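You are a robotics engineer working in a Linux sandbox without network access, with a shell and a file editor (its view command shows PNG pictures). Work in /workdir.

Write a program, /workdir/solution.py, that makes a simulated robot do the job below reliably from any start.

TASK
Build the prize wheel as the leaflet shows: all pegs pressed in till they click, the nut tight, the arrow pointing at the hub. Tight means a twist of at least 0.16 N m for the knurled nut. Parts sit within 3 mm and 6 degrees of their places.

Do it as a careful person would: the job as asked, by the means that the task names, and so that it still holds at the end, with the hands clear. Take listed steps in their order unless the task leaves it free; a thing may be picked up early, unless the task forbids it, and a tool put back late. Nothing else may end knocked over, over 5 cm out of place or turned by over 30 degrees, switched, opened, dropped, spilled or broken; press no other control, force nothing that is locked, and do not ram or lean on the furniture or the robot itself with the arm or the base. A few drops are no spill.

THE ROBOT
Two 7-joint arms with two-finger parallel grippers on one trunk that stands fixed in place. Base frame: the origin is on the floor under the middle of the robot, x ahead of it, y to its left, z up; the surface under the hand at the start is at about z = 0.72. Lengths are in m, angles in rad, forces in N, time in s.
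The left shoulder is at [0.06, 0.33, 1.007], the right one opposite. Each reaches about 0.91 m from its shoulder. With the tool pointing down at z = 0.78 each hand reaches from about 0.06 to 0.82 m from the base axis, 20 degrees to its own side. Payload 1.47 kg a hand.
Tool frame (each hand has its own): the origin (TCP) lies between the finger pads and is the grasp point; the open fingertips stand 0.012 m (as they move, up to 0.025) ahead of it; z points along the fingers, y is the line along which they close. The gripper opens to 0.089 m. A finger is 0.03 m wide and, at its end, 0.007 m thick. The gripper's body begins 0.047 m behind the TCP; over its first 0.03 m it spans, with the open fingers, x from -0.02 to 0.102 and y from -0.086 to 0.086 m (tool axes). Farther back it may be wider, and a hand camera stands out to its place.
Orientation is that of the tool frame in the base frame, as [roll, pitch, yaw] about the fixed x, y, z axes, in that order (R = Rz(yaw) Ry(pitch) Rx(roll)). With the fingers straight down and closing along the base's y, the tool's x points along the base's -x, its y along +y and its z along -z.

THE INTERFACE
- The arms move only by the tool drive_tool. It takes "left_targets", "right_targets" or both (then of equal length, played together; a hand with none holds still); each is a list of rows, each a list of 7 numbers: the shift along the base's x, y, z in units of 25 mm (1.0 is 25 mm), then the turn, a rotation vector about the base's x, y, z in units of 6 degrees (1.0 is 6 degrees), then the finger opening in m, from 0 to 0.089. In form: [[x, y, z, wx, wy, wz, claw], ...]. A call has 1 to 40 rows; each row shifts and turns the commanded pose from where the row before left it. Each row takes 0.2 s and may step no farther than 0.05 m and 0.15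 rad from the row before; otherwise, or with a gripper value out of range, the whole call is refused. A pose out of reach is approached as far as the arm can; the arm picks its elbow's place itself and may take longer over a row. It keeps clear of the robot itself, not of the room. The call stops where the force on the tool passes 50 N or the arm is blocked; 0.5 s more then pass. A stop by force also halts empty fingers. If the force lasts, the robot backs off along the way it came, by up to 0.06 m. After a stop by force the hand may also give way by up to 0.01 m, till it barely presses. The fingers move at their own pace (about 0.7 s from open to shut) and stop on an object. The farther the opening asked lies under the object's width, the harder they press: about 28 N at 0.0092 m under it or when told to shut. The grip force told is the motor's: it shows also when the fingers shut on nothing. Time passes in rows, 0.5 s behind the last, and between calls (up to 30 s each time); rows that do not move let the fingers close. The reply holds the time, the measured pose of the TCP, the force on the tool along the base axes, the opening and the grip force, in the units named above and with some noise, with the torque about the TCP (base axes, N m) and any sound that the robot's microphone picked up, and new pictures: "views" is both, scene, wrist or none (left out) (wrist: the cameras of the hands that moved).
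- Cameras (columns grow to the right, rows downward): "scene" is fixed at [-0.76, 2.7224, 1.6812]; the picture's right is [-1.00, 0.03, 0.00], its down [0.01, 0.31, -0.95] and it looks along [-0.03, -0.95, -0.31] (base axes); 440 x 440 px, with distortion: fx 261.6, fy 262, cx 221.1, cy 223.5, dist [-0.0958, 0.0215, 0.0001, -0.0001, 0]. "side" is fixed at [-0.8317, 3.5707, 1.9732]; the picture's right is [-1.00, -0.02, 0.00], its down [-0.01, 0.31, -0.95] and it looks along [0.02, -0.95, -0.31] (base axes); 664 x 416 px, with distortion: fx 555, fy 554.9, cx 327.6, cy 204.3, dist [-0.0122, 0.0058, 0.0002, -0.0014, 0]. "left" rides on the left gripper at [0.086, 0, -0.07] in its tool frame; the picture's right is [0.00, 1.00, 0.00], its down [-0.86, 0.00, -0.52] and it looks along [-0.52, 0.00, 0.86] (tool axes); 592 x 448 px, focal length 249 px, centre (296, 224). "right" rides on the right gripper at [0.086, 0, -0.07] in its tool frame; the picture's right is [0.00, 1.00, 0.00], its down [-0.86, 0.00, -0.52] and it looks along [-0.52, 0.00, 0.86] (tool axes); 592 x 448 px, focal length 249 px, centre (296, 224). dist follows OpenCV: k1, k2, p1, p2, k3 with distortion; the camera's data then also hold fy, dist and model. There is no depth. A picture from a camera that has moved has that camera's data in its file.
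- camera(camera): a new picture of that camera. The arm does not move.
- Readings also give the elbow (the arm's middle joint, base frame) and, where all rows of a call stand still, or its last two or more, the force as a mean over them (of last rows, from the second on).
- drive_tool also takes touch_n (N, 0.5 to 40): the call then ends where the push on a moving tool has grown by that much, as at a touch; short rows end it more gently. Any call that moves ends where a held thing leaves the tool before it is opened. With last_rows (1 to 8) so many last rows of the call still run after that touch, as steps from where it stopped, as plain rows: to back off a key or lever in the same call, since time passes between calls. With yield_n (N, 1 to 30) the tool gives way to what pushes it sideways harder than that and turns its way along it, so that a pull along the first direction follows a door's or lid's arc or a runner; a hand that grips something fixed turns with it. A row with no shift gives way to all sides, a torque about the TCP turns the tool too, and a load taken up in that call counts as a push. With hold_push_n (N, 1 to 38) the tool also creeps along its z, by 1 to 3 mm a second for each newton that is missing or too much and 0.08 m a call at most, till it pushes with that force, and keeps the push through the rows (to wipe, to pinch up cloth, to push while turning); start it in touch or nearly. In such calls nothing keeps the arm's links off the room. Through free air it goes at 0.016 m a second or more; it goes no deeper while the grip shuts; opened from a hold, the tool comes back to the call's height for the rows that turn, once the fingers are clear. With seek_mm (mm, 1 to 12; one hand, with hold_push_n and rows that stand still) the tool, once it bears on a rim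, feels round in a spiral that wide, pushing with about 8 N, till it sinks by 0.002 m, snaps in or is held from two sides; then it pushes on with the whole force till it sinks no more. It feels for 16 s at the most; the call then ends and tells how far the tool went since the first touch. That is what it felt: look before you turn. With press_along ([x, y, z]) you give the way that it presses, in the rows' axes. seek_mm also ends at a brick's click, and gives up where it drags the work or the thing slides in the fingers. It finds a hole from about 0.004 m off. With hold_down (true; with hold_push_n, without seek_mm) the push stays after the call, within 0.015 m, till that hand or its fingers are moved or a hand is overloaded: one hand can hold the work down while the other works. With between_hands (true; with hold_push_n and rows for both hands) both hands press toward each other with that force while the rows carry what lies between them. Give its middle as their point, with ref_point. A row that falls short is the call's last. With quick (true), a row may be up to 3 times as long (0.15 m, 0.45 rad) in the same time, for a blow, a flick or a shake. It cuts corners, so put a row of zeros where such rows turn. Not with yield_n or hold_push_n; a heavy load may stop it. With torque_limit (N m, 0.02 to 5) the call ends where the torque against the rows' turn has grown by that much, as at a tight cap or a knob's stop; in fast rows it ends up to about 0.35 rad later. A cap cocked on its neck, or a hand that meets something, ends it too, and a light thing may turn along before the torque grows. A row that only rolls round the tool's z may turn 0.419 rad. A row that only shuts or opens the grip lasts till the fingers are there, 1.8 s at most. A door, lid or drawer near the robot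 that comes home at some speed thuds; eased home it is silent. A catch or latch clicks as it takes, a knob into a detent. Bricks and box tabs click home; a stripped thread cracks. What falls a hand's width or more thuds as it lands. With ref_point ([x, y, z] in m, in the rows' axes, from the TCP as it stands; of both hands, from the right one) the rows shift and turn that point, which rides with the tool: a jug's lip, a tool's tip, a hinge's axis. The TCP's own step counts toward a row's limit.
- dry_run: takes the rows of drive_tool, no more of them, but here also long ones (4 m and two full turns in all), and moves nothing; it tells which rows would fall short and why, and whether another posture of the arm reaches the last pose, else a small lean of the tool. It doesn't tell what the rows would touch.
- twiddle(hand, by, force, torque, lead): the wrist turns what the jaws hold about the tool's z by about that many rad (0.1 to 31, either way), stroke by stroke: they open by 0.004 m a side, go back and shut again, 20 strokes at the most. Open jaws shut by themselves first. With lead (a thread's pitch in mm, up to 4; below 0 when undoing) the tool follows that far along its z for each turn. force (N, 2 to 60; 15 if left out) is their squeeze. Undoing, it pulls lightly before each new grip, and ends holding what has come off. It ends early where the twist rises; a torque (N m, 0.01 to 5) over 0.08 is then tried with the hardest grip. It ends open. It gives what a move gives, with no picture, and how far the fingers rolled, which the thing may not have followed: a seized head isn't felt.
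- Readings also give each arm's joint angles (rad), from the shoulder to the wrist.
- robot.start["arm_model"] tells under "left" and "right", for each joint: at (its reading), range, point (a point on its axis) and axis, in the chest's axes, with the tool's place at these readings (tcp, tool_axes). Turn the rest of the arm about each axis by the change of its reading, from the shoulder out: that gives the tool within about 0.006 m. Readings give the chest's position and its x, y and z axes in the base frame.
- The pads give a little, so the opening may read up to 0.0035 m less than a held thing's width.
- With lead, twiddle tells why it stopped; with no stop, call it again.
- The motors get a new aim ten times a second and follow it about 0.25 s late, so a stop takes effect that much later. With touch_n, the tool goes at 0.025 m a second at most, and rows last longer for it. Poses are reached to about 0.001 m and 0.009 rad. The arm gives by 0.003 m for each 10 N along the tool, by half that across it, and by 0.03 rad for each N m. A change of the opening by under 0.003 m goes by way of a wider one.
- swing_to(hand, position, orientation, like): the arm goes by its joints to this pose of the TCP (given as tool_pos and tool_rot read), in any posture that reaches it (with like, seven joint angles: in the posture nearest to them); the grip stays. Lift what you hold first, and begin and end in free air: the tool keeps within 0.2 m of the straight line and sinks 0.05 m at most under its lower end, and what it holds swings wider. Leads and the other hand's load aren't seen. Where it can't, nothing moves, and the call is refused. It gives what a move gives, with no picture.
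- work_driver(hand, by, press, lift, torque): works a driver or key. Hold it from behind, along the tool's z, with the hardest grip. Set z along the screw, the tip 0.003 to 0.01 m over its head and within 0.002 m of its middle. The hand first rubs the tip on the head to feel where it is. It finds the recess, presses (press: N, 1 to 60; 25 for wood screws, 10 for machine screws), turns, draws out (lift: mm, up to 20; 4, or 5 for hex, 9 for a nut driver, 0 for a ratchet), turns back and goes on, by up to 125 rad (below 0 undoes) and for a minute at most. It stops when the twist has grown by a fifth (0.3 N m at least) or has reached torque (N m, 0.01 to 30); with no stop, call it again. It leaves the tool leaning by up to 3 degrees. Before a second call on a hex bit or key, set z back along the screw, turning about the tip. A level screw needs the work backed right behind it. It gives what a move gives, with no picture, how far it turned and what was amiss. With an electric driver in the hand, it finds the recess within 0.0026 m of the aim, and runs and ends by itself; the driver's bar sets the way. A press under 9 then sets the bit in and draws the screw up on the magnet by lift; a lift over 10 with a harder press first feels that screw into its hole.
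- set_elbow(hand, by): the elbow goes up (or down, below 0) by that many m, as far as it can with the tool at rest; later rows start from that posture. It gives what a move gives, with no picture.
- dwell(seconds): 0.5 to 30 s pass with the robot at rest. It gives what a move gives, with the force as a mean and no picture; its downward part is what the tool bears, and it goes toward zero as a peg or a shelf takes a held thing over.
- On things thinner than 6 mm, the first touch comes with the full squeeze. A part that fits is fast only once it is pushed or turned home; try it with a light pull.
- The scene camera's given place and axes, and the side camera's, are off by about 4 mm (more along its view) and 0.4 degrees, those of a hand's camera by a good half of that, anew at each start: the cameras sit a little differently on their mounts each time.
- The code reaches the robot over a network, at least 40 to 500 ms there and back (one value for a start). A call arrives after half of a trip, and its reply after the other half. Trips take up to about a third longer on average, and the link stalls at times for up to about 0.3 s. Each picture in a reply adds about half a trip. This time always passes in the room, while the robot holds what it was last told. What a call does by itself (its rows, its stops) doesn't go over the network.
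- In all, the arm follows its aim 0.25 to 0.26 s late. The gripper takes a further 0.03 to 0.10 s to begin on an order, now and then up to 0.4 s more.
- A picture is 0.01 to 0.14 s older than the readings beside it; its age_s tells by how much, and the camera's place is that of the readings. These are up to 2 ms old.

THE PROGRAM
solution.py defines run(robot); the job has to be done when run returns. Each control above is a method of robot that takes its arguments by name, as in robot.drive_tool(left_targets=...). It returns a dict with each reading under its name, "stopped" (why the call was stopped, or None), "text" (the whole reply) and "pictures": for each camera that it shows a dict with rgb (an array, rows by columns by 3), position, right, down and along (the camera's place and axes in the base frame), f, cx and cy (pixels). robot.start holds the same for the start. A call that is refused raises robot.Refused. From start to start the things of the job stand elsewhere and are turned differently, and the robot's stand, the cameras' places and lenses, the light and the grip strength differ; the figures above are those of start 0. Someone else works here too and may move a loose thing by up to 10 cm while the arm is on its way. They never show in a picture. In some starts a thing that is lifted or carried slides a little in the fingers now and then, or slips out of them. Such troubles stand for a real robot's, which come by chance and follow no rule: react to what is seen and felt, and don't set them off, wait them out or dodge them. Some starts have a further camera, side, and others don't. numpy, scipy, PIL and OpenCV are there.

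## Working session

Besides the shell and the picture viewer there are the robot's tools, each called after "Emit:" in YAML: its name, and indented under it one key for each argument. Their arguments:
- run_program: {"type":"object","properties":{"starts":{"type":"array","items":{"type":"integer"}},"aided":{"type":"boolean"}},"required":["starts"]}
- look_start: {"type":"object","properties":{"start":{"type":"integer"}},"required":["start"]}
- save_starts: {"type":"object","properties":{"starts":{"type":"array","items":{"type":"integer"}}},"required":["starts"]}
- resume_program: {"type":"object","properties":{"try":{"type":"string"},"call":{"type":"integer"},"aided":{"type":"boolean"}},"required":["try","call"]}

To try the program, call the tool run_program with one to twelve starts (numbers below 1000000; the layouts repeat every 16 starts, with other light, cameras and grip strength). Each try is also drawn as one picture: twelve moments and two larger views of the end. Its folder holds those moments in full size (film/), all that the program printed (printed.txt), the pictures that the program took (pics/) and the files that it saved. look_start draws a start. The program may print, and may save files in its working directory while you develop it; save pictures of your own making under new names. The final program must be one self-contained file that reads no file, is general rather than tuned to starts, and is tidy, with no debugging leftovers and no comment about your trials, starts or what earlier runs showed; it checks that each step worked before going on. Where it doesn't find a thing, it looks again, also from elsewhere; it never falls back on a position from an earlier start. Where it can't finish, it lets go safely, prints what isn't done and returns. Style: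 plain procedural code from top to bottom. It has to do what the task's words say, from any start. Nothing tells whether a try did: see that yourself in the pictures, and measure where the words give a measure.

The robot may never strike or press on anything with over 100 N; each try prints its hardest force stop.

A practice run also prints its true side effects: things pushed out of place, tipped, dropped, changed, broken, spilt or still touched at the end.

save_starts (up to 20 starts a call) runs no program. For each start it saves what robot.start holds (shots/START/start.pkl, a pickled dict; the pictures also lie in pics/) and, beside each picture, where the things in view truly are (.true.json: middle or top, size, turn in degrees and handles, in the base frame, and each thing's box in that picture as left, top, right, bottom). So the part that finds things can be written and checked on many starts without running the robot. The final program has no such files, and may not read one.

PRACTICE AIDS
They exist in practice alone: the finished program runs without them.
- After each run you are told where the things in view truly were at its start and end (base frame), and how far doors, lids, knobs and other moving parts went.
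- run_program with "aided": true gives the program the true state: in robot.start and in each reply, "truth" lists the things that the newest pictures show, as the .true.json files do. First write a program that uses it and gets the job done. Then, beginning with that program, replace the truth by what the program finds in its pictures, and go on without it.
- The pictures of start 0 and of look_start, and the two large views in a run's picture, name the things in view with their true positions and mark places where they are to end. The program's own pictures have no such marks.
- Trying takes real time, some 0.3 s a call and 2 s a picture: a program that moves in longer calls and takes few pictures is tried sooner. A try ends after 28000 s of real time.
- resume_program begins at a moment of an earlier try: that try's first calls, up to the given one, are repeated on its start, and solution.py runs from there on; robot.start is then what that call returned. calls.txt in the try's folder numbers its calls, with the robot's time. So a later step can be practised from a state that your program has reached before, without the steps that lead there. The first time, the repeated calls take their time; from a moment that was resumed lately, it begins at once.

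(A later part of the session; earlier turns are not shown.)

```bash
cd /workdir && cat src/a_geometry.py src/b_fit.py
```

```text
"""Builds the prize wheel: bush, wheel, nut, eight pegs, post, arrow.

The hand cameras find every part by fitting its shape to the pictures. A small planner picks the hand and the grasp, and
sets a part down in between where it has to be stood up or passed on. Lengths are in m, those of shapes in mm.
"""
from functools import cache

import cv2
import numpy as np
from numpy.linalg import inv as inverse
from scipy.optimize import linear_sum_assignment
from scipy.spatial import ConvexHull
from scipy.spatial.transform import Rotation

HANDS = ("right", "left")
SIDE = {"right": -1, "left": 1}
UP = np.array([0.0, 0.0, 1.0])
FINGERS_DOWN = np.diag([1.0, -1.0, -1.0])
LENS = np.array([0.086, 0.0, -0.07])
WIDE_OPEN = 0.089

job = {}


# ---------------------------------------------------------------- frames and shapes

def turn(vector):
    return Rotation.from_rotvec(vector).as_matrix()


def about(axis, degrees):
    return turn(np.eye(3)["xyz".index(axis)] * np.radians(degrees))


def rotvec(rotation):
    return Rotation.from_matrix(rotation).as_rotvec()


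def frame(position=(0, 0, 0), rotation=np.eye(3)):
    pose = np.eye(4)
    pose[:3, :3], pose[:3, 3] = rotation, position
    return pose


def carry(pose, points):
    return np.asarray(points) @ pose[:3, :3].T + pose[:3, 3]


def shifted(pose, shift):
    return frame(pose[:3, 3] + shift, pose[:3, :3])


def difference(pose, goal):
    return np.r_[goal[:3, 3] - pose[:3, 3], rotvec(goal[:3, :3] @ pose[:3, :3].T)]


def length(vectors):
    return np.linalg.norm(vectors, axis=-1)


def wrap(angle):
    return (angle + np.pi) % (2 * np.pi) - np.pi


def tilt(pose):
    return np.degrees(np.arccos(np.clip(pose[2, 2], -1, 1)))


def ring(radius, z, x=0, y=0, count=24):
    angle = np.arange(count) * 2 * np.pi / count
    return np.c_[x + radius * np.cos(angle), y + radius * np.sin(angle), np.full(count, z)]


def rect(x0, x1, y0, y1, z):
    return np.array([[x0, y0, z], [x1, y0, z], [x1, y1, z], [x0, y1, z]], float)


def solid(*loops):
    """The convex body round these points: its corners, planes and edges."""
    corners = np.vstack(loops) / 1000
    hull = ConvexHull(corners)
    planes, edges = hull.equations, []
    for i, triangle in enumerate(hull.simplices):
        for k, j in enumerate(hull.neighbors[i]):
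            if j > i and planes[i, :3] @ planes[j, :3] < 0.99999:
                a, b = np.delete(triangle, k)
                edges.append((corners[a], corners[b], planes[i, :3], planes[j, :3]))
    middle = (corners.min(0) + corners.max(0)) / 2
    return dict(corners=corners, planes=np.unique(planes.round(7), axis=0), edges=edges, middle=middle,
                radius=length(corners - middle).max())


def lathe(profile, x=0, y=0, count=24):
    return solid(*[ring(radius, z, x, y, count) for radius, z in profile])


def box(x0, x1, y0, y1, z0, z1):
    return solid(rect(x0, x1, y0, y1, z0), rect(x0, x1, y0, y1, z1))


def mouth(loop, facing=1):
    """The edges of a hole's mouth in a face that looks up or down."""
    return [(a / 1000, b / 1000, UP * facing, UP * facing) for a, b in zip(loop, np.roll(loop, -1, 0))]


def shape(solids, mouths=(), spacing=1.5):
    """Convex bodies with points along all edges that a camera may see."""
    rows = []
    for edges in [body["edges"] for body in solids] + list(mouths):
        for a, b, one, other in edges:
            span = length(b - a) * 1000
            count = max(1, round(span / (spacing if span < 100 else 12)))
            sharp = not 0.75 <= one @ other <= 0.99999
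            rows += [[*(a + (b - a) * (i + 0.5) / count), *((b - a) / count), *one, *other, sharp] for i in range(count)]
    rows = np.array(rows)
    corners = np.vstack([body["corners"] for body in solids])
    middle = (corners.min(0) + corners.max(0)) / 2
    return dict(solids=solids, points=rows[:, :3], runs=rows[:, 3:6], one=rows[:, 6:9], other=rows[:, 9:12],
                sharp=rows[:, 12] > 0, corners=corners, middle=middle, radius=length(corners - middle).max())


def washer(radius, height, bore):
    return shape([lathe([(radius, -height / 2), (radius, height / 2)], count=32)],
                 [mouth(ring(bore, height / 2)), mouth(ring(bore, -height / 2), -1)])


def fingertip(gap):
    """How far the fingertips stand ahead of the TCP at this opening."""
    return np.sqrt(0.055 ** 2 - (gap / 2 - 0.009) ** 2) - 0.03004


def finger_solids(gap):
    """Both fingers with their links, in the tool frame."""
    half, tip, solids = gap * 500, fingertip(gap) * 1000, []
    for side in (1, -1):
        def section(x, near, far, z):
            return rect(-x, x, side * near, side * far, z)
        solids.append(solid(section(15, half, half + 7, tip), section(16, half, half + 17, tip - 40)))
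        solids.append(solid(section(16, half, half + 17, tip - 40), section(17, half + 4, half + 38, tip - 56),
                            section(17, 10, half + 40, tip - 68), section(17, 10, 48, -98)))
    return solids


FINGER_EDGES = np.array([[(15.1, 52.35, 9), (15, 52.45, -3.2)], [(15, 53.3, -6.5), (15, 53.4, -26.45)],
                         [(14.2, 50.8, 11.4), (14.2, 47.3, 11.4)], [(9.1, 45.95, 12.7), (-12.25, 45.95, 12.55)],
                         [(-15.8, 45.35, 8.95), (-16.85, 45.8, -20.7)]])
HOLDERS = [(x, y) for x in (-135, -80, -25, 30) for y in (-155, -210)]
POST_HOLDER = (-120, -280)
AXLE_X, SOCKET_X, PEG_CIRCLE = -45, 77, 76
PLATE_EDGE = ((3, 0), (1.5, 0.4), (0.4, 1.5), (0, 3), (0, 17), (0.4, 18.5), (1.5, 19.6), (3, 20))
HOLES = ring(PEG_CIRCLE, 10, count=8)

SHAPES = {
    "board": shape([box(-170, 170, -380, 380, -12, 0), box(-135, -105, -295, -265, 0, 12)]
                   + [lathe([(10, 0), (10, 8)], x, y) for x, y in HOLDERS],
                   [mouth(rect(-130, -110, -290, -270, 12))] + [mouth(ring(4.35, 8, x, y)) for x, y in HOLDERS]),
    "base": shape([solid(*[rect(-145 + d, 100 - d, -100 + d, 100 - d, z) for d, z in PLATE_EDGE]),
                   lathe([(5, 20), (5, 66)], AXLE_X), lathe([(4, 66), (4, 78), (3, 79)], AXLE_X),
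                   box(SOCKET_X - 16, SOCKET_X + 16, -16, 16, 20, 34)],
                  [mouth(rect(SOCKET_X - 9.5, SOCKET_X + 9.5, -9.5, 9.5, 34))]),
    "bush": washer(13.7, 12, 5.6),
    "nut": washer(14.7, 14, 4.3),
    "wheel": shape([lathe([(90, 0), (90, 10)], count=72), lathe([(18, 10), (18, 32)], count=32)],
                   [mouth(ring(5.1, 32))] + [mouth(ring(3.65, 10, x, y, 16)) for x, y, _ in HOLES]
                   + [mouth(np.array([inner, outer]))[:1] for inner, outer in zip(ring(22, 10, count=8), ring(66, 10, count=8))],
                   spacing=2),
    "peg": shape([lathe([(2.7, 0), (3.4, 1), (3.4, 9)], count=16),
                  lathe([(6.2, 9), (6.2, 31), (5.4, 34.2), (3.6, 36.2), (1.1, 37.2)], count=16)]),
    "post": shape([box(-9, 9, -9, 9, 0, 62), box(-4.5, 4.5, -4.5, 4.5, 62, 74)]),
    "arrow": shape([box(-11, 11, -11, 11, 0, 14), box(11, 38, -4.8, 4.8, 0, 5),
                    solid([(x, y, z) for x, y in ((38, -13), (38, 13), (64, 0)) for z in (0, 5)])],
                   [mouth(rect(-4.75, 4.75, -4.75, 4.75, 14)), mouth(rect(-4.75, 4.75, -4.75, 4.75, 0), -1)]),
}
SHAPES["base"].update(middle=np.array([AXLE_X / 1000, 0, 0.04]), radius=0.185)


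def thing(kind, pose):
    return dict(kind=kind, shape=SHAPES[kind], pose=pose.copy(), fitted=False)


def middle_of(item):
    return carry(item["pose"], item["shape"]["middle"])


def top_of(item):
    return carry(item["pose"], item["shape"]["corners"])[:, 2].max()


def excerpt(item, point, radius):
    """The item with only those of its edges that lie near this point, seen from above."""
    near = length((carry(item["pose"], item["shape"]["points"]) - point)[:, :2]) < radius
    edges = {key: item["shape"][key][near] for key in ("points", "runs", "one", "other", "sharp")}
    return dict(item, shape=dict(item["shape"], **edges))


# ---------------------------------------------------------------- fitting shapes to pictures

FIXED = 1e-6
ON_ITS_FACE = (0.01, 0.01, FIXED, FIXED, FIXED, 0.3)
ANY_WAY = (0.01, 0.01, 0.01, 0.3, 0.3, 0.3)
MOUNT_PLAY = np.array([0.003] * 3 + [0.006] * 3)


def nudged(pose, step, pivot):
    """The pose shifted by step[:3] and turned about the pivot by step[3:]."""
    spin = turn(step[3:])
    return frame(pivot + step[:3] + spin @ (pose[:3, 3] - pivot), spin @ pose[:3, :3])


def camera_of(view):
    error = job["mount"][view["hand"]]
    return view["pose"] @ frame(error[:3], turn(error[3:]))


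def project(view, camera, points):
    local = (points - camera[:3, 3]) @ camera[:3, :3]
    return local[..., :2] / local[..., 2:].clip(1e-3) * view["f"] + view["centre"], local


def sample(image, pixels):
    """The image's values at these pixels, zero outside it."""
    flat = np.asarray(pixels, np.float32).reshape(-1, 2)
    table = np.zeros((len(flat) // 4096 + 1, min(len(flat) + 1, 4096), 2), np.float32)
    table.reshape(-1, 2)[:len(flat)] = flat
    values = cv2.remap(image, table, None, cv2.INTER_LINEAR).reshape(-1, *image.shape[2:])
    return values[:len(flat)].reshape(np.shape(pixels)[:-1] + image.shape[2:])


def make_view(picture, hand, tool, gap):
    """A picture with its camera, placed by the tool's reading, and the part of it that the gripper leaves free."""
    left, _, right = np.linalg.svd(np.c_[picture["right"], picture["down"], picture["along"]])
    lens = job["lens"].setdefault(hand, inverse(tool) @ frame(picture["position"], left @ right))
    view = dict(hand=hand, tool=tool, gap=gap, pose=tool @ lens, f=picture["f"],
                centre=np.array([picture["cx"], picture["cy"]]) - 0.5,
                image=cv2.GaussianBlur(np.asarray(picture["rgb"], np.float32), (0, 0), 0.6))
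    blocked = np.ones(view["image"].shape[:2], np.uint8)
    blocked[4:-45, 4:-4] = 0
    view["inside"] = 1 - blocked.astype(np.float32)
    for body in finger_solids(gap):
        pixels = project(view, camera_of(view), carry(tool, body["corners"]))[0]
        cv2.fillConvexPoly(blocked, cv2.convexHull(pixels.round().astype(np.int32)), 1)
    view["free"] = 1 - cv2.dilate(blocked, np.ones((9, 9), np.uint8)).astype(np.float32)
    return view


def hidden(points, eye, solids):
    """Which points these bodies hide from the eye, all in the bodies' frame."""
    covered, rays = np.zeros(len(points), bool), eye - points
    spans = length(rays)
    for body in solids:
        offsets = body["middle"] - points
        near = (offsets ** 2).sum(1) - ((offsets * rays).sum(1) / spans) ** 2 < body["radius"] ** 2
        if near.any():
            normals = body["planes"][:, :3]
            start, rate = points[near] @ normals.T + body["planes"][:, 3] + 0.0002, rays[near] @ normals.T
            cross = -start / np.where(np.abs(rate) < 1e-12, 1e-12, rate)
            covered[near] |= np.where(rate < 0, cross, 0).max(1).clip(0) < np.where(rate >= 0, cross, 1).min(1)
    return covered


def in_sight(item, points, view, camera, scene):
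    """Which of the item's points neither the gripper nor another thing hides."""
    pixels, local = project(view, camera, points)
    seen = sample(view["free"], pixels) > 0.99
    if item is job.get("held"):
        between = np.abs(carry(inverse(view["tool"]), points)[:, 1]) < view["gap"] / 2 - 0.0008
        seen |= between & (sample(view["inside"], pixels) > 0.99)
    seen &= local[:, 2] > 0.02
    middle, eye = middle_of(item), camera[:3, 3]
    ray = (eye - middle) / length(eye - middle)
    for other in scene:
        offset = middle_of(other) - middle
        span = other["shape"]["radius"] + item["shape"]["radius"]
        if other is not item and seen.any() and offset @ offset - max(offset @ ray, 0) ** 2 < span ** 2:
            back = inverse(other["pose"])
            seen[seen] = ~hidden(carry(back, points[seen]), carry(back, eye), other["shape"]["solids"])
    return seen


def edge_line(view, camera, points, runs):
    """Short pieces of edge as this view should show them: points, pixels, normals and lengths in pixels."""
    pixels, local = project(view, camera, points)
    along = project(view, camera, points + runs)[0] - pixels
    spans = length(along) + 1e-9
    return dict(points=points, pixels=pixels, local=local, normals=along[:, ::-1] * (1, -1) / spans[:, None],
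                weights=np.minimum(spans, 3) / 3)


def outline(item, view, camera, scene):
    """Those of the item's edges that this view should show."""
    model, pose = item["shape"], item["pose"]
    eye = carry(inverse(pose), camera[:3, 3])
    rays = eye - model["points"]
    one, other = (rays * model["one"]).sum(1) > 0, (rays * model["other"]).sum(1) > 0
    index = np.flatnonzero((one != other) | (one & model["sharp"]))
    index = index[~hidden(model["points"][index], eye, model["solids"])]
    index = index[in_sight(item, carry(pose, model["points"][index]), view, camera, scene)]
    return edge_line(view, camera, carry(pose, model["points"][index]), model["runs"][index] @ pose[:3, :3].T)


def finger_outline(view, camera):
    """The straight edges of the wide-open fingers. They show how the camera sits."""
    ends = carry(view["tool"], np.vstack([FINGER_EDGES, FINGER_EDGES * (1, -1, 1)]) / 1000)
    runs = (ends[:, 1] - ends[:, 0]) / 12
    points = np.vstack([ends[:, 0] + (i + 0.5) * runs for i in range(12)])
    return edge_line(view, camera, points, np.tile(runs, (12, 1)))


def nearest_edges(view, line, reach):
    """How far along each normal the picture has its edge, and how clear that edge is, from 0 to 1."""
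    steps = np.arange(-reach - 1.5, reach + 1.6, 0.5)
    profile = sample(view["image"], line["pixels"][:, None] + steps[:, None] * line["normals"][:, None])
    contrast, steps = length(profile[:, 4:] - profile[:, :-4]), steps[2:-2]
    peak = (contrast[:, 1:-1] >= contrast[:, :-2]) & (contrast[:, 1:-1] >= contrast[:, 2:])
    best = (np.sqrt(contrast[:, 1:-1]) * peak * np.exp(-0.5 * (steps[1:-1] / (0.7 * reach)) ** 2)).argmax(1)
    row = np.arange(len(best))
    a, b, c = contrast[row, best], contrast[row, best + 1], contrast[row, best + 2]
    between = (0.25 * (a - c) / np.minimum(a - 2 * b + c, -1e-6)).clip(-0.5, 0.5)
    return steps[best + 1] + between, peak[row, best] * b ** 2 / (b ** 2 + 144)


def fit(items, slacks, views, reaches, scene, calibrate=(), axes=np.eye(3)):
    """Moves the items, within their slack along these axes, and the named hands' cameras onto the pictures' edges."""
    size = 6 * (len(items) + len(calibrate))
    prior, both = np.zeros((size, size)), np.kron(np.eye(2), axes)
    for k, slack in enumerate(slacks):
        prior[6 * k:6 * k + 6, 6 * k:6 * k + 6] = both @ np.diag(np.array(slack) ** -2) @ both.T
    for k in range(len(items), size // 6):
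        prior[6 * k:6 * k + 6, 6 * k:6 * k + 6] = np.diag(MOUNT_PLAY ** -2)
    total = np.concatenate([np.zeros(6 * len(items))] + [job["mount"][hand] for hand in calibrate])
    for reach in reaches:
        slopes, misses, weights = [np.zeros((0, size))], [[]], [[]]
        for view in views:
            camera = camera_of(view)
            lines = [outline(item, view, camera, scene) for item in items]
            lines += [finger_outline(view, camera)] if view["hand"] in calibrate else []
            for k, line in enumerate(lines):
                if not len(line["points"]):
                    continue
                miss, clear = nearest_edges(view, line, reach)
                local, normals = line["local"], line["normals"]
                pull = np.c_[normals, -(normals * local[:, :2]).sum(1) / local[:, 2]] * view["f"] / local[:, 2:]
                world, slope = pull @ camera[:3, :3].T, np.zeros((len(miss), size))
                if k < len(items):
                    slope[:, 6 * k:6 * k + 6] = np.c_[world, np.cross(line["points"] - middle_of(items[k]), world)]
                if view["hand"] in calibrate:
                    at = 6 * (len(items) + calibrate.index(view["hand"]))
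                    slope[:, at:at + 6] = -np.c_[pull, np.cross(local, pull)]
                slopes.append(slope)
                misses.append(miss)
                weights.append(line["weights"] * clear)
        slopes, misses, weights, step = np.vstack(slopes), np.concatenate(misses), np.concatenate(weights), np.zeros(size)
        for _ in range(4):
            weighted = slopes.T * (weights / (1 + ((misses - slopes @ step) / (0.2 * reach)) ** 2))
            step = np.linalg.solve(weighted @ slopes + prior, weighted @ misses - prior @ total)
        total += step
        for k, item in enumerate(items):
            item["pose"] = nudged(item["pose"], step[6 * k:6 * k + 6], middle_of(item))
        for k, hand in enumerate(calibrate, len(items)):
            job["mount"][hand] = total[6 * k:6 * k + 6].copy()


def edge_match(item, views, scene):
    """The share of the item's expected edges that the pictures show, and how much edge is in sight."""
    found = expected = 0.0
    for view in views:
        line = outline(item, view, camera_of(view), scene)
        if len(line["points"]):
            miss, clear = nearest_edges(view, line, 2)
            found += (line["weights"] * clear * np.exp(-0.5 * (miss / 0.7) ** 2)).sum()
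            expected += line["weights"].sum()
    return found / max(expected, 1e-9), expected
```

```bash
cd /workdir && cat src/c_find.py
```

```text
# ---------------------------------------------------------------- finding the parts

CELL = 0.001
MAP_CORNER, MAP_SIZE = np.array([0.2, -0.8]), (900, 1600)
COLOURS = {"peg": 0, "arrow": 1, "bush": 2, "nut": 3, "post": 3, "wheel": 4, "base": 5}
LARGE = ("board", "base", "wheel")
PART_COUNT = {"wheel": 1, "post": 1, "arrow": 1, "bush": 1, "nut": 1, "peg": 8}


def grid(*ranges):
    return np.stack(np.meshgrid(*ranges, indexing="ij"), -1).reshape(-1, len(ranges))


def ramp(values, nought, one):
    return ((values - nought) / (one - nought)).clip(0, 1)


def inner_points(model, count=60):
    points = np.random.default_rng(0).uniform(model["corners"].min(0), model["corners"].max(0), (40 * count, 3))
    depth = [(points @ body["planes"][:, :3].T + body["planes"][:, 3]).max(1) for body in model["solids"]]
    return points[np.min(depth, 0) < -0.0005][:count]


def attitudes(leans, headings, rolls=(0,)):
    return [about("z", heading) @ about("y", lean) @ about("x", roll)
            for lean in leans for heading in headings for roll in rolls]


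INNER = {kind: inner_points(SHAPES[kind]) for kind in PART_COUNT}
WASHER_ATTITUDES = [np.eye(3)] + attitudes((25, 50, 85), range(0, 360, 30))
ATTITUDES = {
    "peg": [np.eye(3)] + attitudes((30, 60, 90, 110), range(0, 360, 20)),
    "bush": WASHER_ATTITUDES,
    "nut": WASHER_ATTITUDES,
    "post": attitudes((0,), (0, 30, 60)) + attitudes((45, 70, 90, 110), range(0, 360, 15)),
    "arrow": attitudes((-25, 0, 20), range(0, 360, 15), (0, 90, 180, 270)) + attitudes((-90,), range(0, 360, 30)),
}


def cells(points):
    index = ((points[..., :2] - MAP_CORNER) / CELL + 0.5).astype(int)
    return index[..., 0].clip(0, MAP_SIZE[0] - 1), index[..., 1].clip(0, MAP_SIZE[1] - 1)


def height_map(scene):
    """How high the table and these things reach, for each square mm."""
    heights = np.full(MAP_SIZE, job["board"]["pose"][2, 3] - 0.012, np.float32)
    for item in scene:
        for body in item["shape"]["solids"]:
            rows, columns = cells(carry(item["pose"], body["corners"]))
            window = heights[rows.min():rows.max() + 1, columns.min():columns.max() + 1]
            covered = np.zeros(window.shape, np.uint8)
            cv2.fillConvexPoly(covered, cv2.convexHull(np.c_[columns - columns.min(), rows - rows.min()].astype(np.int32)), 1)
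            normals = body["planes"][:, :3] @ item["pose"][:3, :3].T
            offsets = body["planes"][:, 3] - normals @ item["pose"][:3, 3]
            roof = normals[:, 2] > 0.05
            spots = (np.argwhere(covered) + (rows.min(), columns.min())) * CELL + MAP_CORNER
            top = ((-offsets[roof] - spots @ normals[roof, :2].T) / normals[roof, 2]).min(1)
            window[covered > 0] = np.maximum(window[covered > 0], top)
    return heights


def colours_of(view):
    """How well each pixel's colour suits each kind of thing. The board's brown is the measure for light and cast."""
    if "colours" not in view:
        board = np.array([1.17, 1.0, 0.88]) * np.median(view["image"])
        if "board" in job:
            spots = carry(job["board"]["pose"], grid(np.arange(-0.16, 0.165, 0.01), np.arange(-0.37, 0.375, 0.01), [0.001]))
            camera = camera_of(view)
            seen = in_sight(job["board"], spots, view, camera, everything())
            if seen.sum() > 30:
                shades = sample(view["image"], project(view, camera, spots[seen])[0])
                shades = shades[np.argsort(shades.sum(1))]
                job["brown"][view["hand"]] = np.median(shades[len(shades) // 5:len(shades) * 3 // 5], 0)
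            board = job["brown"].get(view["hand"], board)
        ratio = (view["image"] + 4) / (board.astype(np.float32) + 4)
        red, blue = np.log(ratio[..., 0] / ratio[..., 1]), np.log(ratio[..., 2] / ratio[..., 1])
        light, cold = np.log(ratio.mean(2)), blue - red
        view["colours"] = [
            ramp(4 * red + 1.6 * blue - light, 0.5, 0.9) * ramp(light, 0, -0.3) * ramp(np.abs(blue + 0.1), 0.45, 0.3)
            * ramp(red, 0.55, 0.42),
            ramp(red + 0.3 * light + 0.15 * blue, 0.12, 0.22) * ramp(red, 0.12, 0.2) * ramp(blue, 0.1, 0),
            np.maximum(ramp(blue, -0.3, -0.45) * ramp(red + 0.3 * blue, 0.2, 0.1), 0.7 * ramp(light, 0.6, 0.75)),
            ramp(cold, 0.04, 0.14) * ramp(cold, 0.7, 0.5),
            np.maximum(ramp(np.abs(red), 0.22, 0.35) * ramp(red - blue + 0.5, -0.1, 0.1), ramp(blue, -0.35, -0.5)),
            ramp(cold, 0.35, 0.55) * ramp(blue, 0.1, 0.25)]
    return view["colours"]


def colour_vote(kind, points, views):
    """How well the views agree on the kind's colour at these points, and how many of them see each point."""
    total, count = np.zeros(points.shape[:-1]), np.zeros(points.shape[:-1])
    for view in views:
        pixels, local = project(view, camera_of(view), points)
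        seen = sample(view["free"], pixels) * ramp(length(local), 0.6, 0.45) * (local[..., 2] > 0.02)
        total += seen * sample(colours_of(view)[COLOURS[kind]], pixels)
        count += seen
    return total / np.maximum(count, 1e-6), count


def colour_match(item, views, scene):
    """The share of the item's visible body that has its colour, and the share that is in sight."""
    points, total, count = carry(item["pose"], INNER[item["kind"]]), 0.0, 0
    for view in views:
        camera = camera_of(view)
        seen = in_sight(item, points, view, camera, scene)
        total += sample(colours_of(view)[COLOURS[item["kind"]]], project(view, camera, points[seen])[0]).sum()
        count += seen.sum()
    return total / max(count, 1), count / len(points)


def everything():
    return [job["board"], job["base"]] + job["parts"]


def parts_of(kind):
    return [item for item in job["parts"] if item["kind"] == kind]


def fitted(*kinds):
    return [item for item in job["parts"] if item["fitted"] and item["kind"] in kinds]


def views_on(point, views):
    """The views that show this point from near enough."""
    showing = []
    for view in views:
        pixels, local = project(view, camera_of(view), point)
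        if local[2] > 0.03 and length(local) < 0.52 and sample(view["inside"], pixels) > 0.5:
            showing.append(view)
    return showing


def find_base(views):
    """A rough pose of the base, from its blue plate, or None."""
    rows, columns = np.arange(0.2, 1.1, 0.004), np.arange(-0.7, 0.7, 0.004)
    spots, evidence, count = grid(rows, columns, [0.752]), 0, 0
    for view in views:
        pixels, local = project(view, camera_of(view), spots)
        seen = sample(view["free"], pixels) * (local[:, 2] > 0.02)
        colour = np.max([colours_of(view)[COLOURS[kind]] for kind in ["base"] + ["wheel"] * bool(fitted("wheel"))], 0)
        evidence, count = evidence + seen * (2 * sample(colour, pixels) - 1), count + seen
    evidence = (evidence / np.maximum(count, 1)).reshape(len(rows), -1).astype(np.float32)
    best, found = 0.5, None
    offsets = grid(*[np.arange(-50, 51) * 0.004] * 2, [0])
    for heading in range(-30, 31, 2):
        beyond = (np.abs(offsets @ about("z", heading))[:, :2] - (0.1225, 0.1)).max(1)
        plate, border = beyond < 0, (beyond > 0) & (beyond < 0.03)
        pattern = (plate / plate.sum() - border / border.sum()).reshape(101, 101) / 2
        score = cv2.filter2D(evidence, -1, pattern.astype(np.float32), borderType=cv2.BORDER_CONSTANT)
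        if score.max() > best:
            best, found = score.max(), frame(spots[score.argmax()], about("z", heading))
    return found if found is None else found @ frame((0.0225, 0, -0.02))


def ground_map(scene):
    """The heights on which a loose part can rest, the floors of the holders included."""
    ground, board = height_map([item for item in scene if item["kind"] in LARGE]), job["board"]["pose"]
    for (x, y), size in [(spot, 5) for spot in HOLDERS] + [(POST_HOLDER, 11)]:
        hollow = grid(*[np.arange(-size, size + 0.1, 0.5)] * 2, [0]) + (x, y, 0)
        ground[cells(carry(board, hollow / 1000))] = board[2, 3]
    return ground


def depth_in_ground(item, ground):
    """How far the part would have to rise to rest on the ground; below zero if it floats."""
    corners = carry(item["pose"], item["shape"]["corners"])
    beside = corners[:, None] + np.vstack([ring(0.002, 0, count=4), np.zeros(3)])
    under = ground[cells(beside)]
    return max((under.min(1) - corners[:, 2]).max(), min((under.max(1) - corners[:, 2]).max(), 0))


def settle(item, views, scene, ground):
    """Sets a part that stands nearly upright exactly so, on what is under it."""
    if item["kind"] in ("bush", "nut") and item["pose"][2, 2] < 0:
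        item["pose"] = item["pose"] @ frame(rotation=about("x", 180))
    pose = item["pose"]
    if tilt(pose) < {"wheel": 1.5, "arrow": 5}.get(item["kind"], 9):
        lean = np.cross(pose[:3, 2], UP) / np.sinc(np.radians(tilt(pose)) / np.pi)
        level = dict(item, pose=nudged(pose, np.r_[0, 0, 0, lean], middle_of(item)))
        rise = depth_in_ground(level, ground)
        if abs(rise) < 0.006:
            item["pose"] = shifted(level["pose"], UP * rise)
            fit([item], [ON_ITS_FACE], views, (3, 2, 2), scene)
    level_roll(item)


def level_roll(item):
    """Rolls the frame of a round part that leans or lies until its y is level, so that its grasps are."""
    if item["kind"] in ("peg", "bush", "nut") and tilt(item["pose"]) > 1:
        item["pose"] = item["pose"] @ frame(rotation=turn(UP * np.arctan2(item["pose"][2, 1], item["pose"][2, 0])))


def likeness(item, views, scene):
    """From 0 to 1: how well the views bear out that the part is where it is thought to be."""
    edges, amount = edge_match(item, views, scene)
    colour, sight = colour_match(item, views, scene)
    return edges * min(1, 0.4 + colour) * min(1, sight / min(1.5, 0.4 * len(views) + 0.01), amount / 15)


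def best_fit(kind, poses, views, scene, ground):
    """Fits the part from each of these poses and gives the best outcome with its score."""
    outcomes = []
    for pose in poses:
        item = thing(kind, pose)
        fit([item], [ANY_WAY], views, (7, 5, 4, 3, 2), scene)
        settle(item, views, scene, ground)
        misfit = ramp(np.abs(depth_in_ground(item, ground)), 0.002, 0.006)
        outcomes.append((likeness(item, views, scene) * (1 - 0.35 * misfit), item))
    return max(outcomes, key=lambda outcome: outcome[0])


def likely_poses(kind, seed, views, ground, count):
    """The poses near the seed in which the part, resting on the ground, best fills its colour."""
    model, rotations = SHAPES[kind], np.array(ATTITUDES[kind])
    span = 0.4 * model["radius"] + 0.002
    middles = seed + grid(*[np.linspace(-span, span, 7)] * 2, [0])
    corners = np.einsum("rij,cj->rci", rotations, model["corners"][::1 + len(model["corners"]) // 40] - model["middle"])
    inner = np.einsum("rij,cj->rci", rotations, INNER[kind][:30] - model["middle"])
    middles = np.repeat(middles[None], len(rotations), 0)
    middles[..., 2] = (ground[cells(middles[:, :, None] + corners[:, None])] - corners[:, None, :, 2]).max(2)
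    if kind in ("peg", "post"):
        middles = np.concatenate([middles, middles - 0.009 * UP * (rotations[:, None, 2:, 2] > 0.999)], 1)
    score = colour_vote(kind, middles[:, :, None] + inner[:, None], views)[0].mean(2)
    order = np.argsort(-score.max(1) - 0.1 * (rotations[:, 2, 2] > 0.999))[:count]
    return [frame(middles[r, score[r].argmax()] - rotations[r] @ model["middle"], rotations[r]) for r in order]


def sector_colours(pose, views, radii):
    """The mean colour of each of the wheel's sectors, in steps of 3 degrees."""
    points = carry(pose, np.array([ring(radius, 10, count=120) for radius in radii]) / 1000)
    total, count = np.zeros((120, 3)), np.zeros((120, 1))
    for view in views:
        pixels = project(view, camera_of(view), points)[0]
        seen = sample(view["free"], pixels)[..., None]
        total, count = total + (seen * sample(view["image"], pixels)).sum(0), count + seen.sum(0)
    return total / np.maximum(count, 1e-6) + 4


def turn_wheel_to_pattern(item, views, trusted=0):
    """Turns the wheel's frame so that the red sector with the 1 lies between its first and second hole.

    The colours repeat after half a turn, so the digit is read unless they agree within the trusted number of degrees.
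    """
    shades = np.log(sector_colours(item["pose"], views, (28, 34, 40, 82)))
    shades -= shades.mean(1, keepdims=True)
    pattern = np.tile(np.repeat([[2, -1, -1], [0, 0, 0], [-2, 1.5, 0.5], [1, 0.7, -1.7]], 15, 0), (2, 1))
    spin = 3 * max(range(-30, 30), key=lambda steps: (np.roll(shades, -steps, 0) * pattern).sum()) - 1.5
    item["pose"] = item["pose"] @ frame(rotation=about("z", spin))
    if abs(spin) > trusted:
        digits = sector_colours(item["pose"], views, range(44, 72, 2))[:, 1]
        ink = [digits[k + 3:k + 13].mean() - min(digits[k + 2:k + 4].mean(), digits[k + 12:k + 14].mean()) for k in (0, 60)]
        item["pose"] = item["pose"] @ frame(rotation=about("z", 180 * (ink[0] > ink[1])))


def find_wheel(views, scene):
    rows, columns = np.arange(-0.32, 0.25, 0.004), np.arange(-0.6, 0.6, 0.004)
    beyond = length(grid(*[np.arange(-30, 31) * 0.004] * 2)).reshape(61, 61)
    disc, border = (beyond > 0.02) & (beyond < 0.088), (beyond > 0.095) & (beyond < 0.12)
    pattern, outcomes = (disc / disc.sum() - border / border.sum()).astype(np.float32), []
    for height in (0.002, 0.012, 0.027, 0.042, 0.06, 0.08):
        spots = carry(job["board"]["pose"], grid(rows, columns, [height]))
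        vote, count = colour_vote("wheel", spots, views)
        score = cv2.filter2D((vote ** 2 * (count > 1.2)).reshape(len(rows), -1).astype(np.float32), -1, pattern)
        if score.max() > 0.25:
            item = thing("wheel", frame(spots[score.argmax()] - 0.01 * UP))
            near = views_on(middle_of(item), views)
            fit([item], [(0.02, 0.02, 0.02, 0.3, 0.3, FIXED)], near, (16, 12, 9, 6, 4), scene)
            turn_wheel_to_pattern(item, near)
            fit([item], [ANY_WAY], near, (5, 4, 3, 2), scene)
            outcomes.append((edge_match(item, near, scene)[0], item, near))
    score, item, near = max(outcomes, key=lambda outcome: outcome[0], default=(0, None, None))
    if score < 0.5:
        return []
    turn_wheel_to_pattern(item, near)
    fit([item], [ANY_WAY], near, (4, 3, 2), scene)
    settle(item, near, scene, ground_map(scene))
    return [item]


def seeds_for(kind, views, ground):
    """Spots on the table with the kind's colour, each with a rank; a patch of about the part's size ranks highest."""
    rows, columns = np.arange(-0.24, 0.24, 0.002), np.arange(-0.62, 0.62, 0.002)
    local = grid(rows, columns, [0])
    spots, seeds, ranks = carry(job["board"]["pose"], local), [], []
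    spots[:, 2] = cv2.dilate(ground, np.ones((5, 5)))[cells(spots)]
    usual = 1 - 0.5 * ((local[:, 0] < -0.215) | (local[:, 0] > 0.18) | (spots[:, 2] > job["board"]["pose"][2, 3] + 0.0205))
    spots[:, 2] = cv2.morphologyEx(ground, cv2.MORPH_OPEN, np.ones((35, 35)))[cells(spots)]
    for heights in {"peg": [(0.006,), (0.015, 0.028)], "post": [(0.009,), (0.025, 0.05)]}.get(kind, [(0.007,)]):
        votes = [colour_vote(kind, spots + UP * height, views) for height in heights]
        vote = np.mean([share * ramp(count, 1.2, 2.2) for share, count in votes], 0).reshape(len(rows), -1)
        core = cv2.GaussianBlur(vote, (0, 0), 1.5 if kind == "peg" else 2.5)
        rank = (core - 0.9 * cv2.GaussianBlur(vote, (0, 0), 12)).ravel() * usual
        seeds.append(spots[core.ravel() > 0.4] + UP * np.mean(heights))
        ranks.append(rank[core.ravel() > 0.4].clip(0.01))
    return np.vstack(seeds), np.concatenate(ranks)


def outside_of(item, points):
    """About how far these points lie outside the part."""
    local = carry(inverse(item["pose"]), points)
    return np.min([(local @ body["planes"][:, :3].T + body["planes"][:, 3]).max(1) for body in item["shape"]["solids"]], 0)


def overlaps(item, scene):
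    inner = carry(item["pose"], INNER[item["kind"]])
    return any((outside_of(other, inner) < 0).mean() > 0.2 for other in scene if other["kind"] not in LARGE)


def find_parts(kind, wanted, views, scene):
    """Up to so many parts of this kind that the views show and that aren't in the scene yet."""
    if kind == "wheel":
        return find_wheel(views, scene)
    ground, found, doubtful = ground_map(scene), [], []
    seeds, ranks = seeds_for(kind, views, ground)
    for item in scene:
        if item["kind"] not in LARGE:
            ranks[outside_of(item, seeds) < 0.005] = 0
    for _ in range(20 + 2 * wanted):
        if len(found) == wanted or not ranks.any():
            break
        seed = seeds[ranks.argmax()]
        ranks[length(seeds - seed) < 0.01] = 0
        near = views_on(seed, views)
        poses = likely_poses(kind, seed, near, ground, 10 if kind == "arrow" else 6)
        score, item = best_fit(kind, poses, near, scene + found, ground)
        note("seed", kind, seed.round(3), round(score, 2), middle_of(item).round(4), round(tilt(item["pose"])))
        if score > 0.62 and not overlaps(item, scene + found):
            found.append(item)
            ranks[outside_of(item, seeds) < 0.006] = 0
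        elif score > 0.48:
            doubtful.append((score, item))
    for _, item in sorted(doubtful, key=lambda outcome: -outcome[0]):
        if len(found) < wanted and not overlaps(item, scene + found):
            found.append(item)
    return found


def note(*words):
    pass
```

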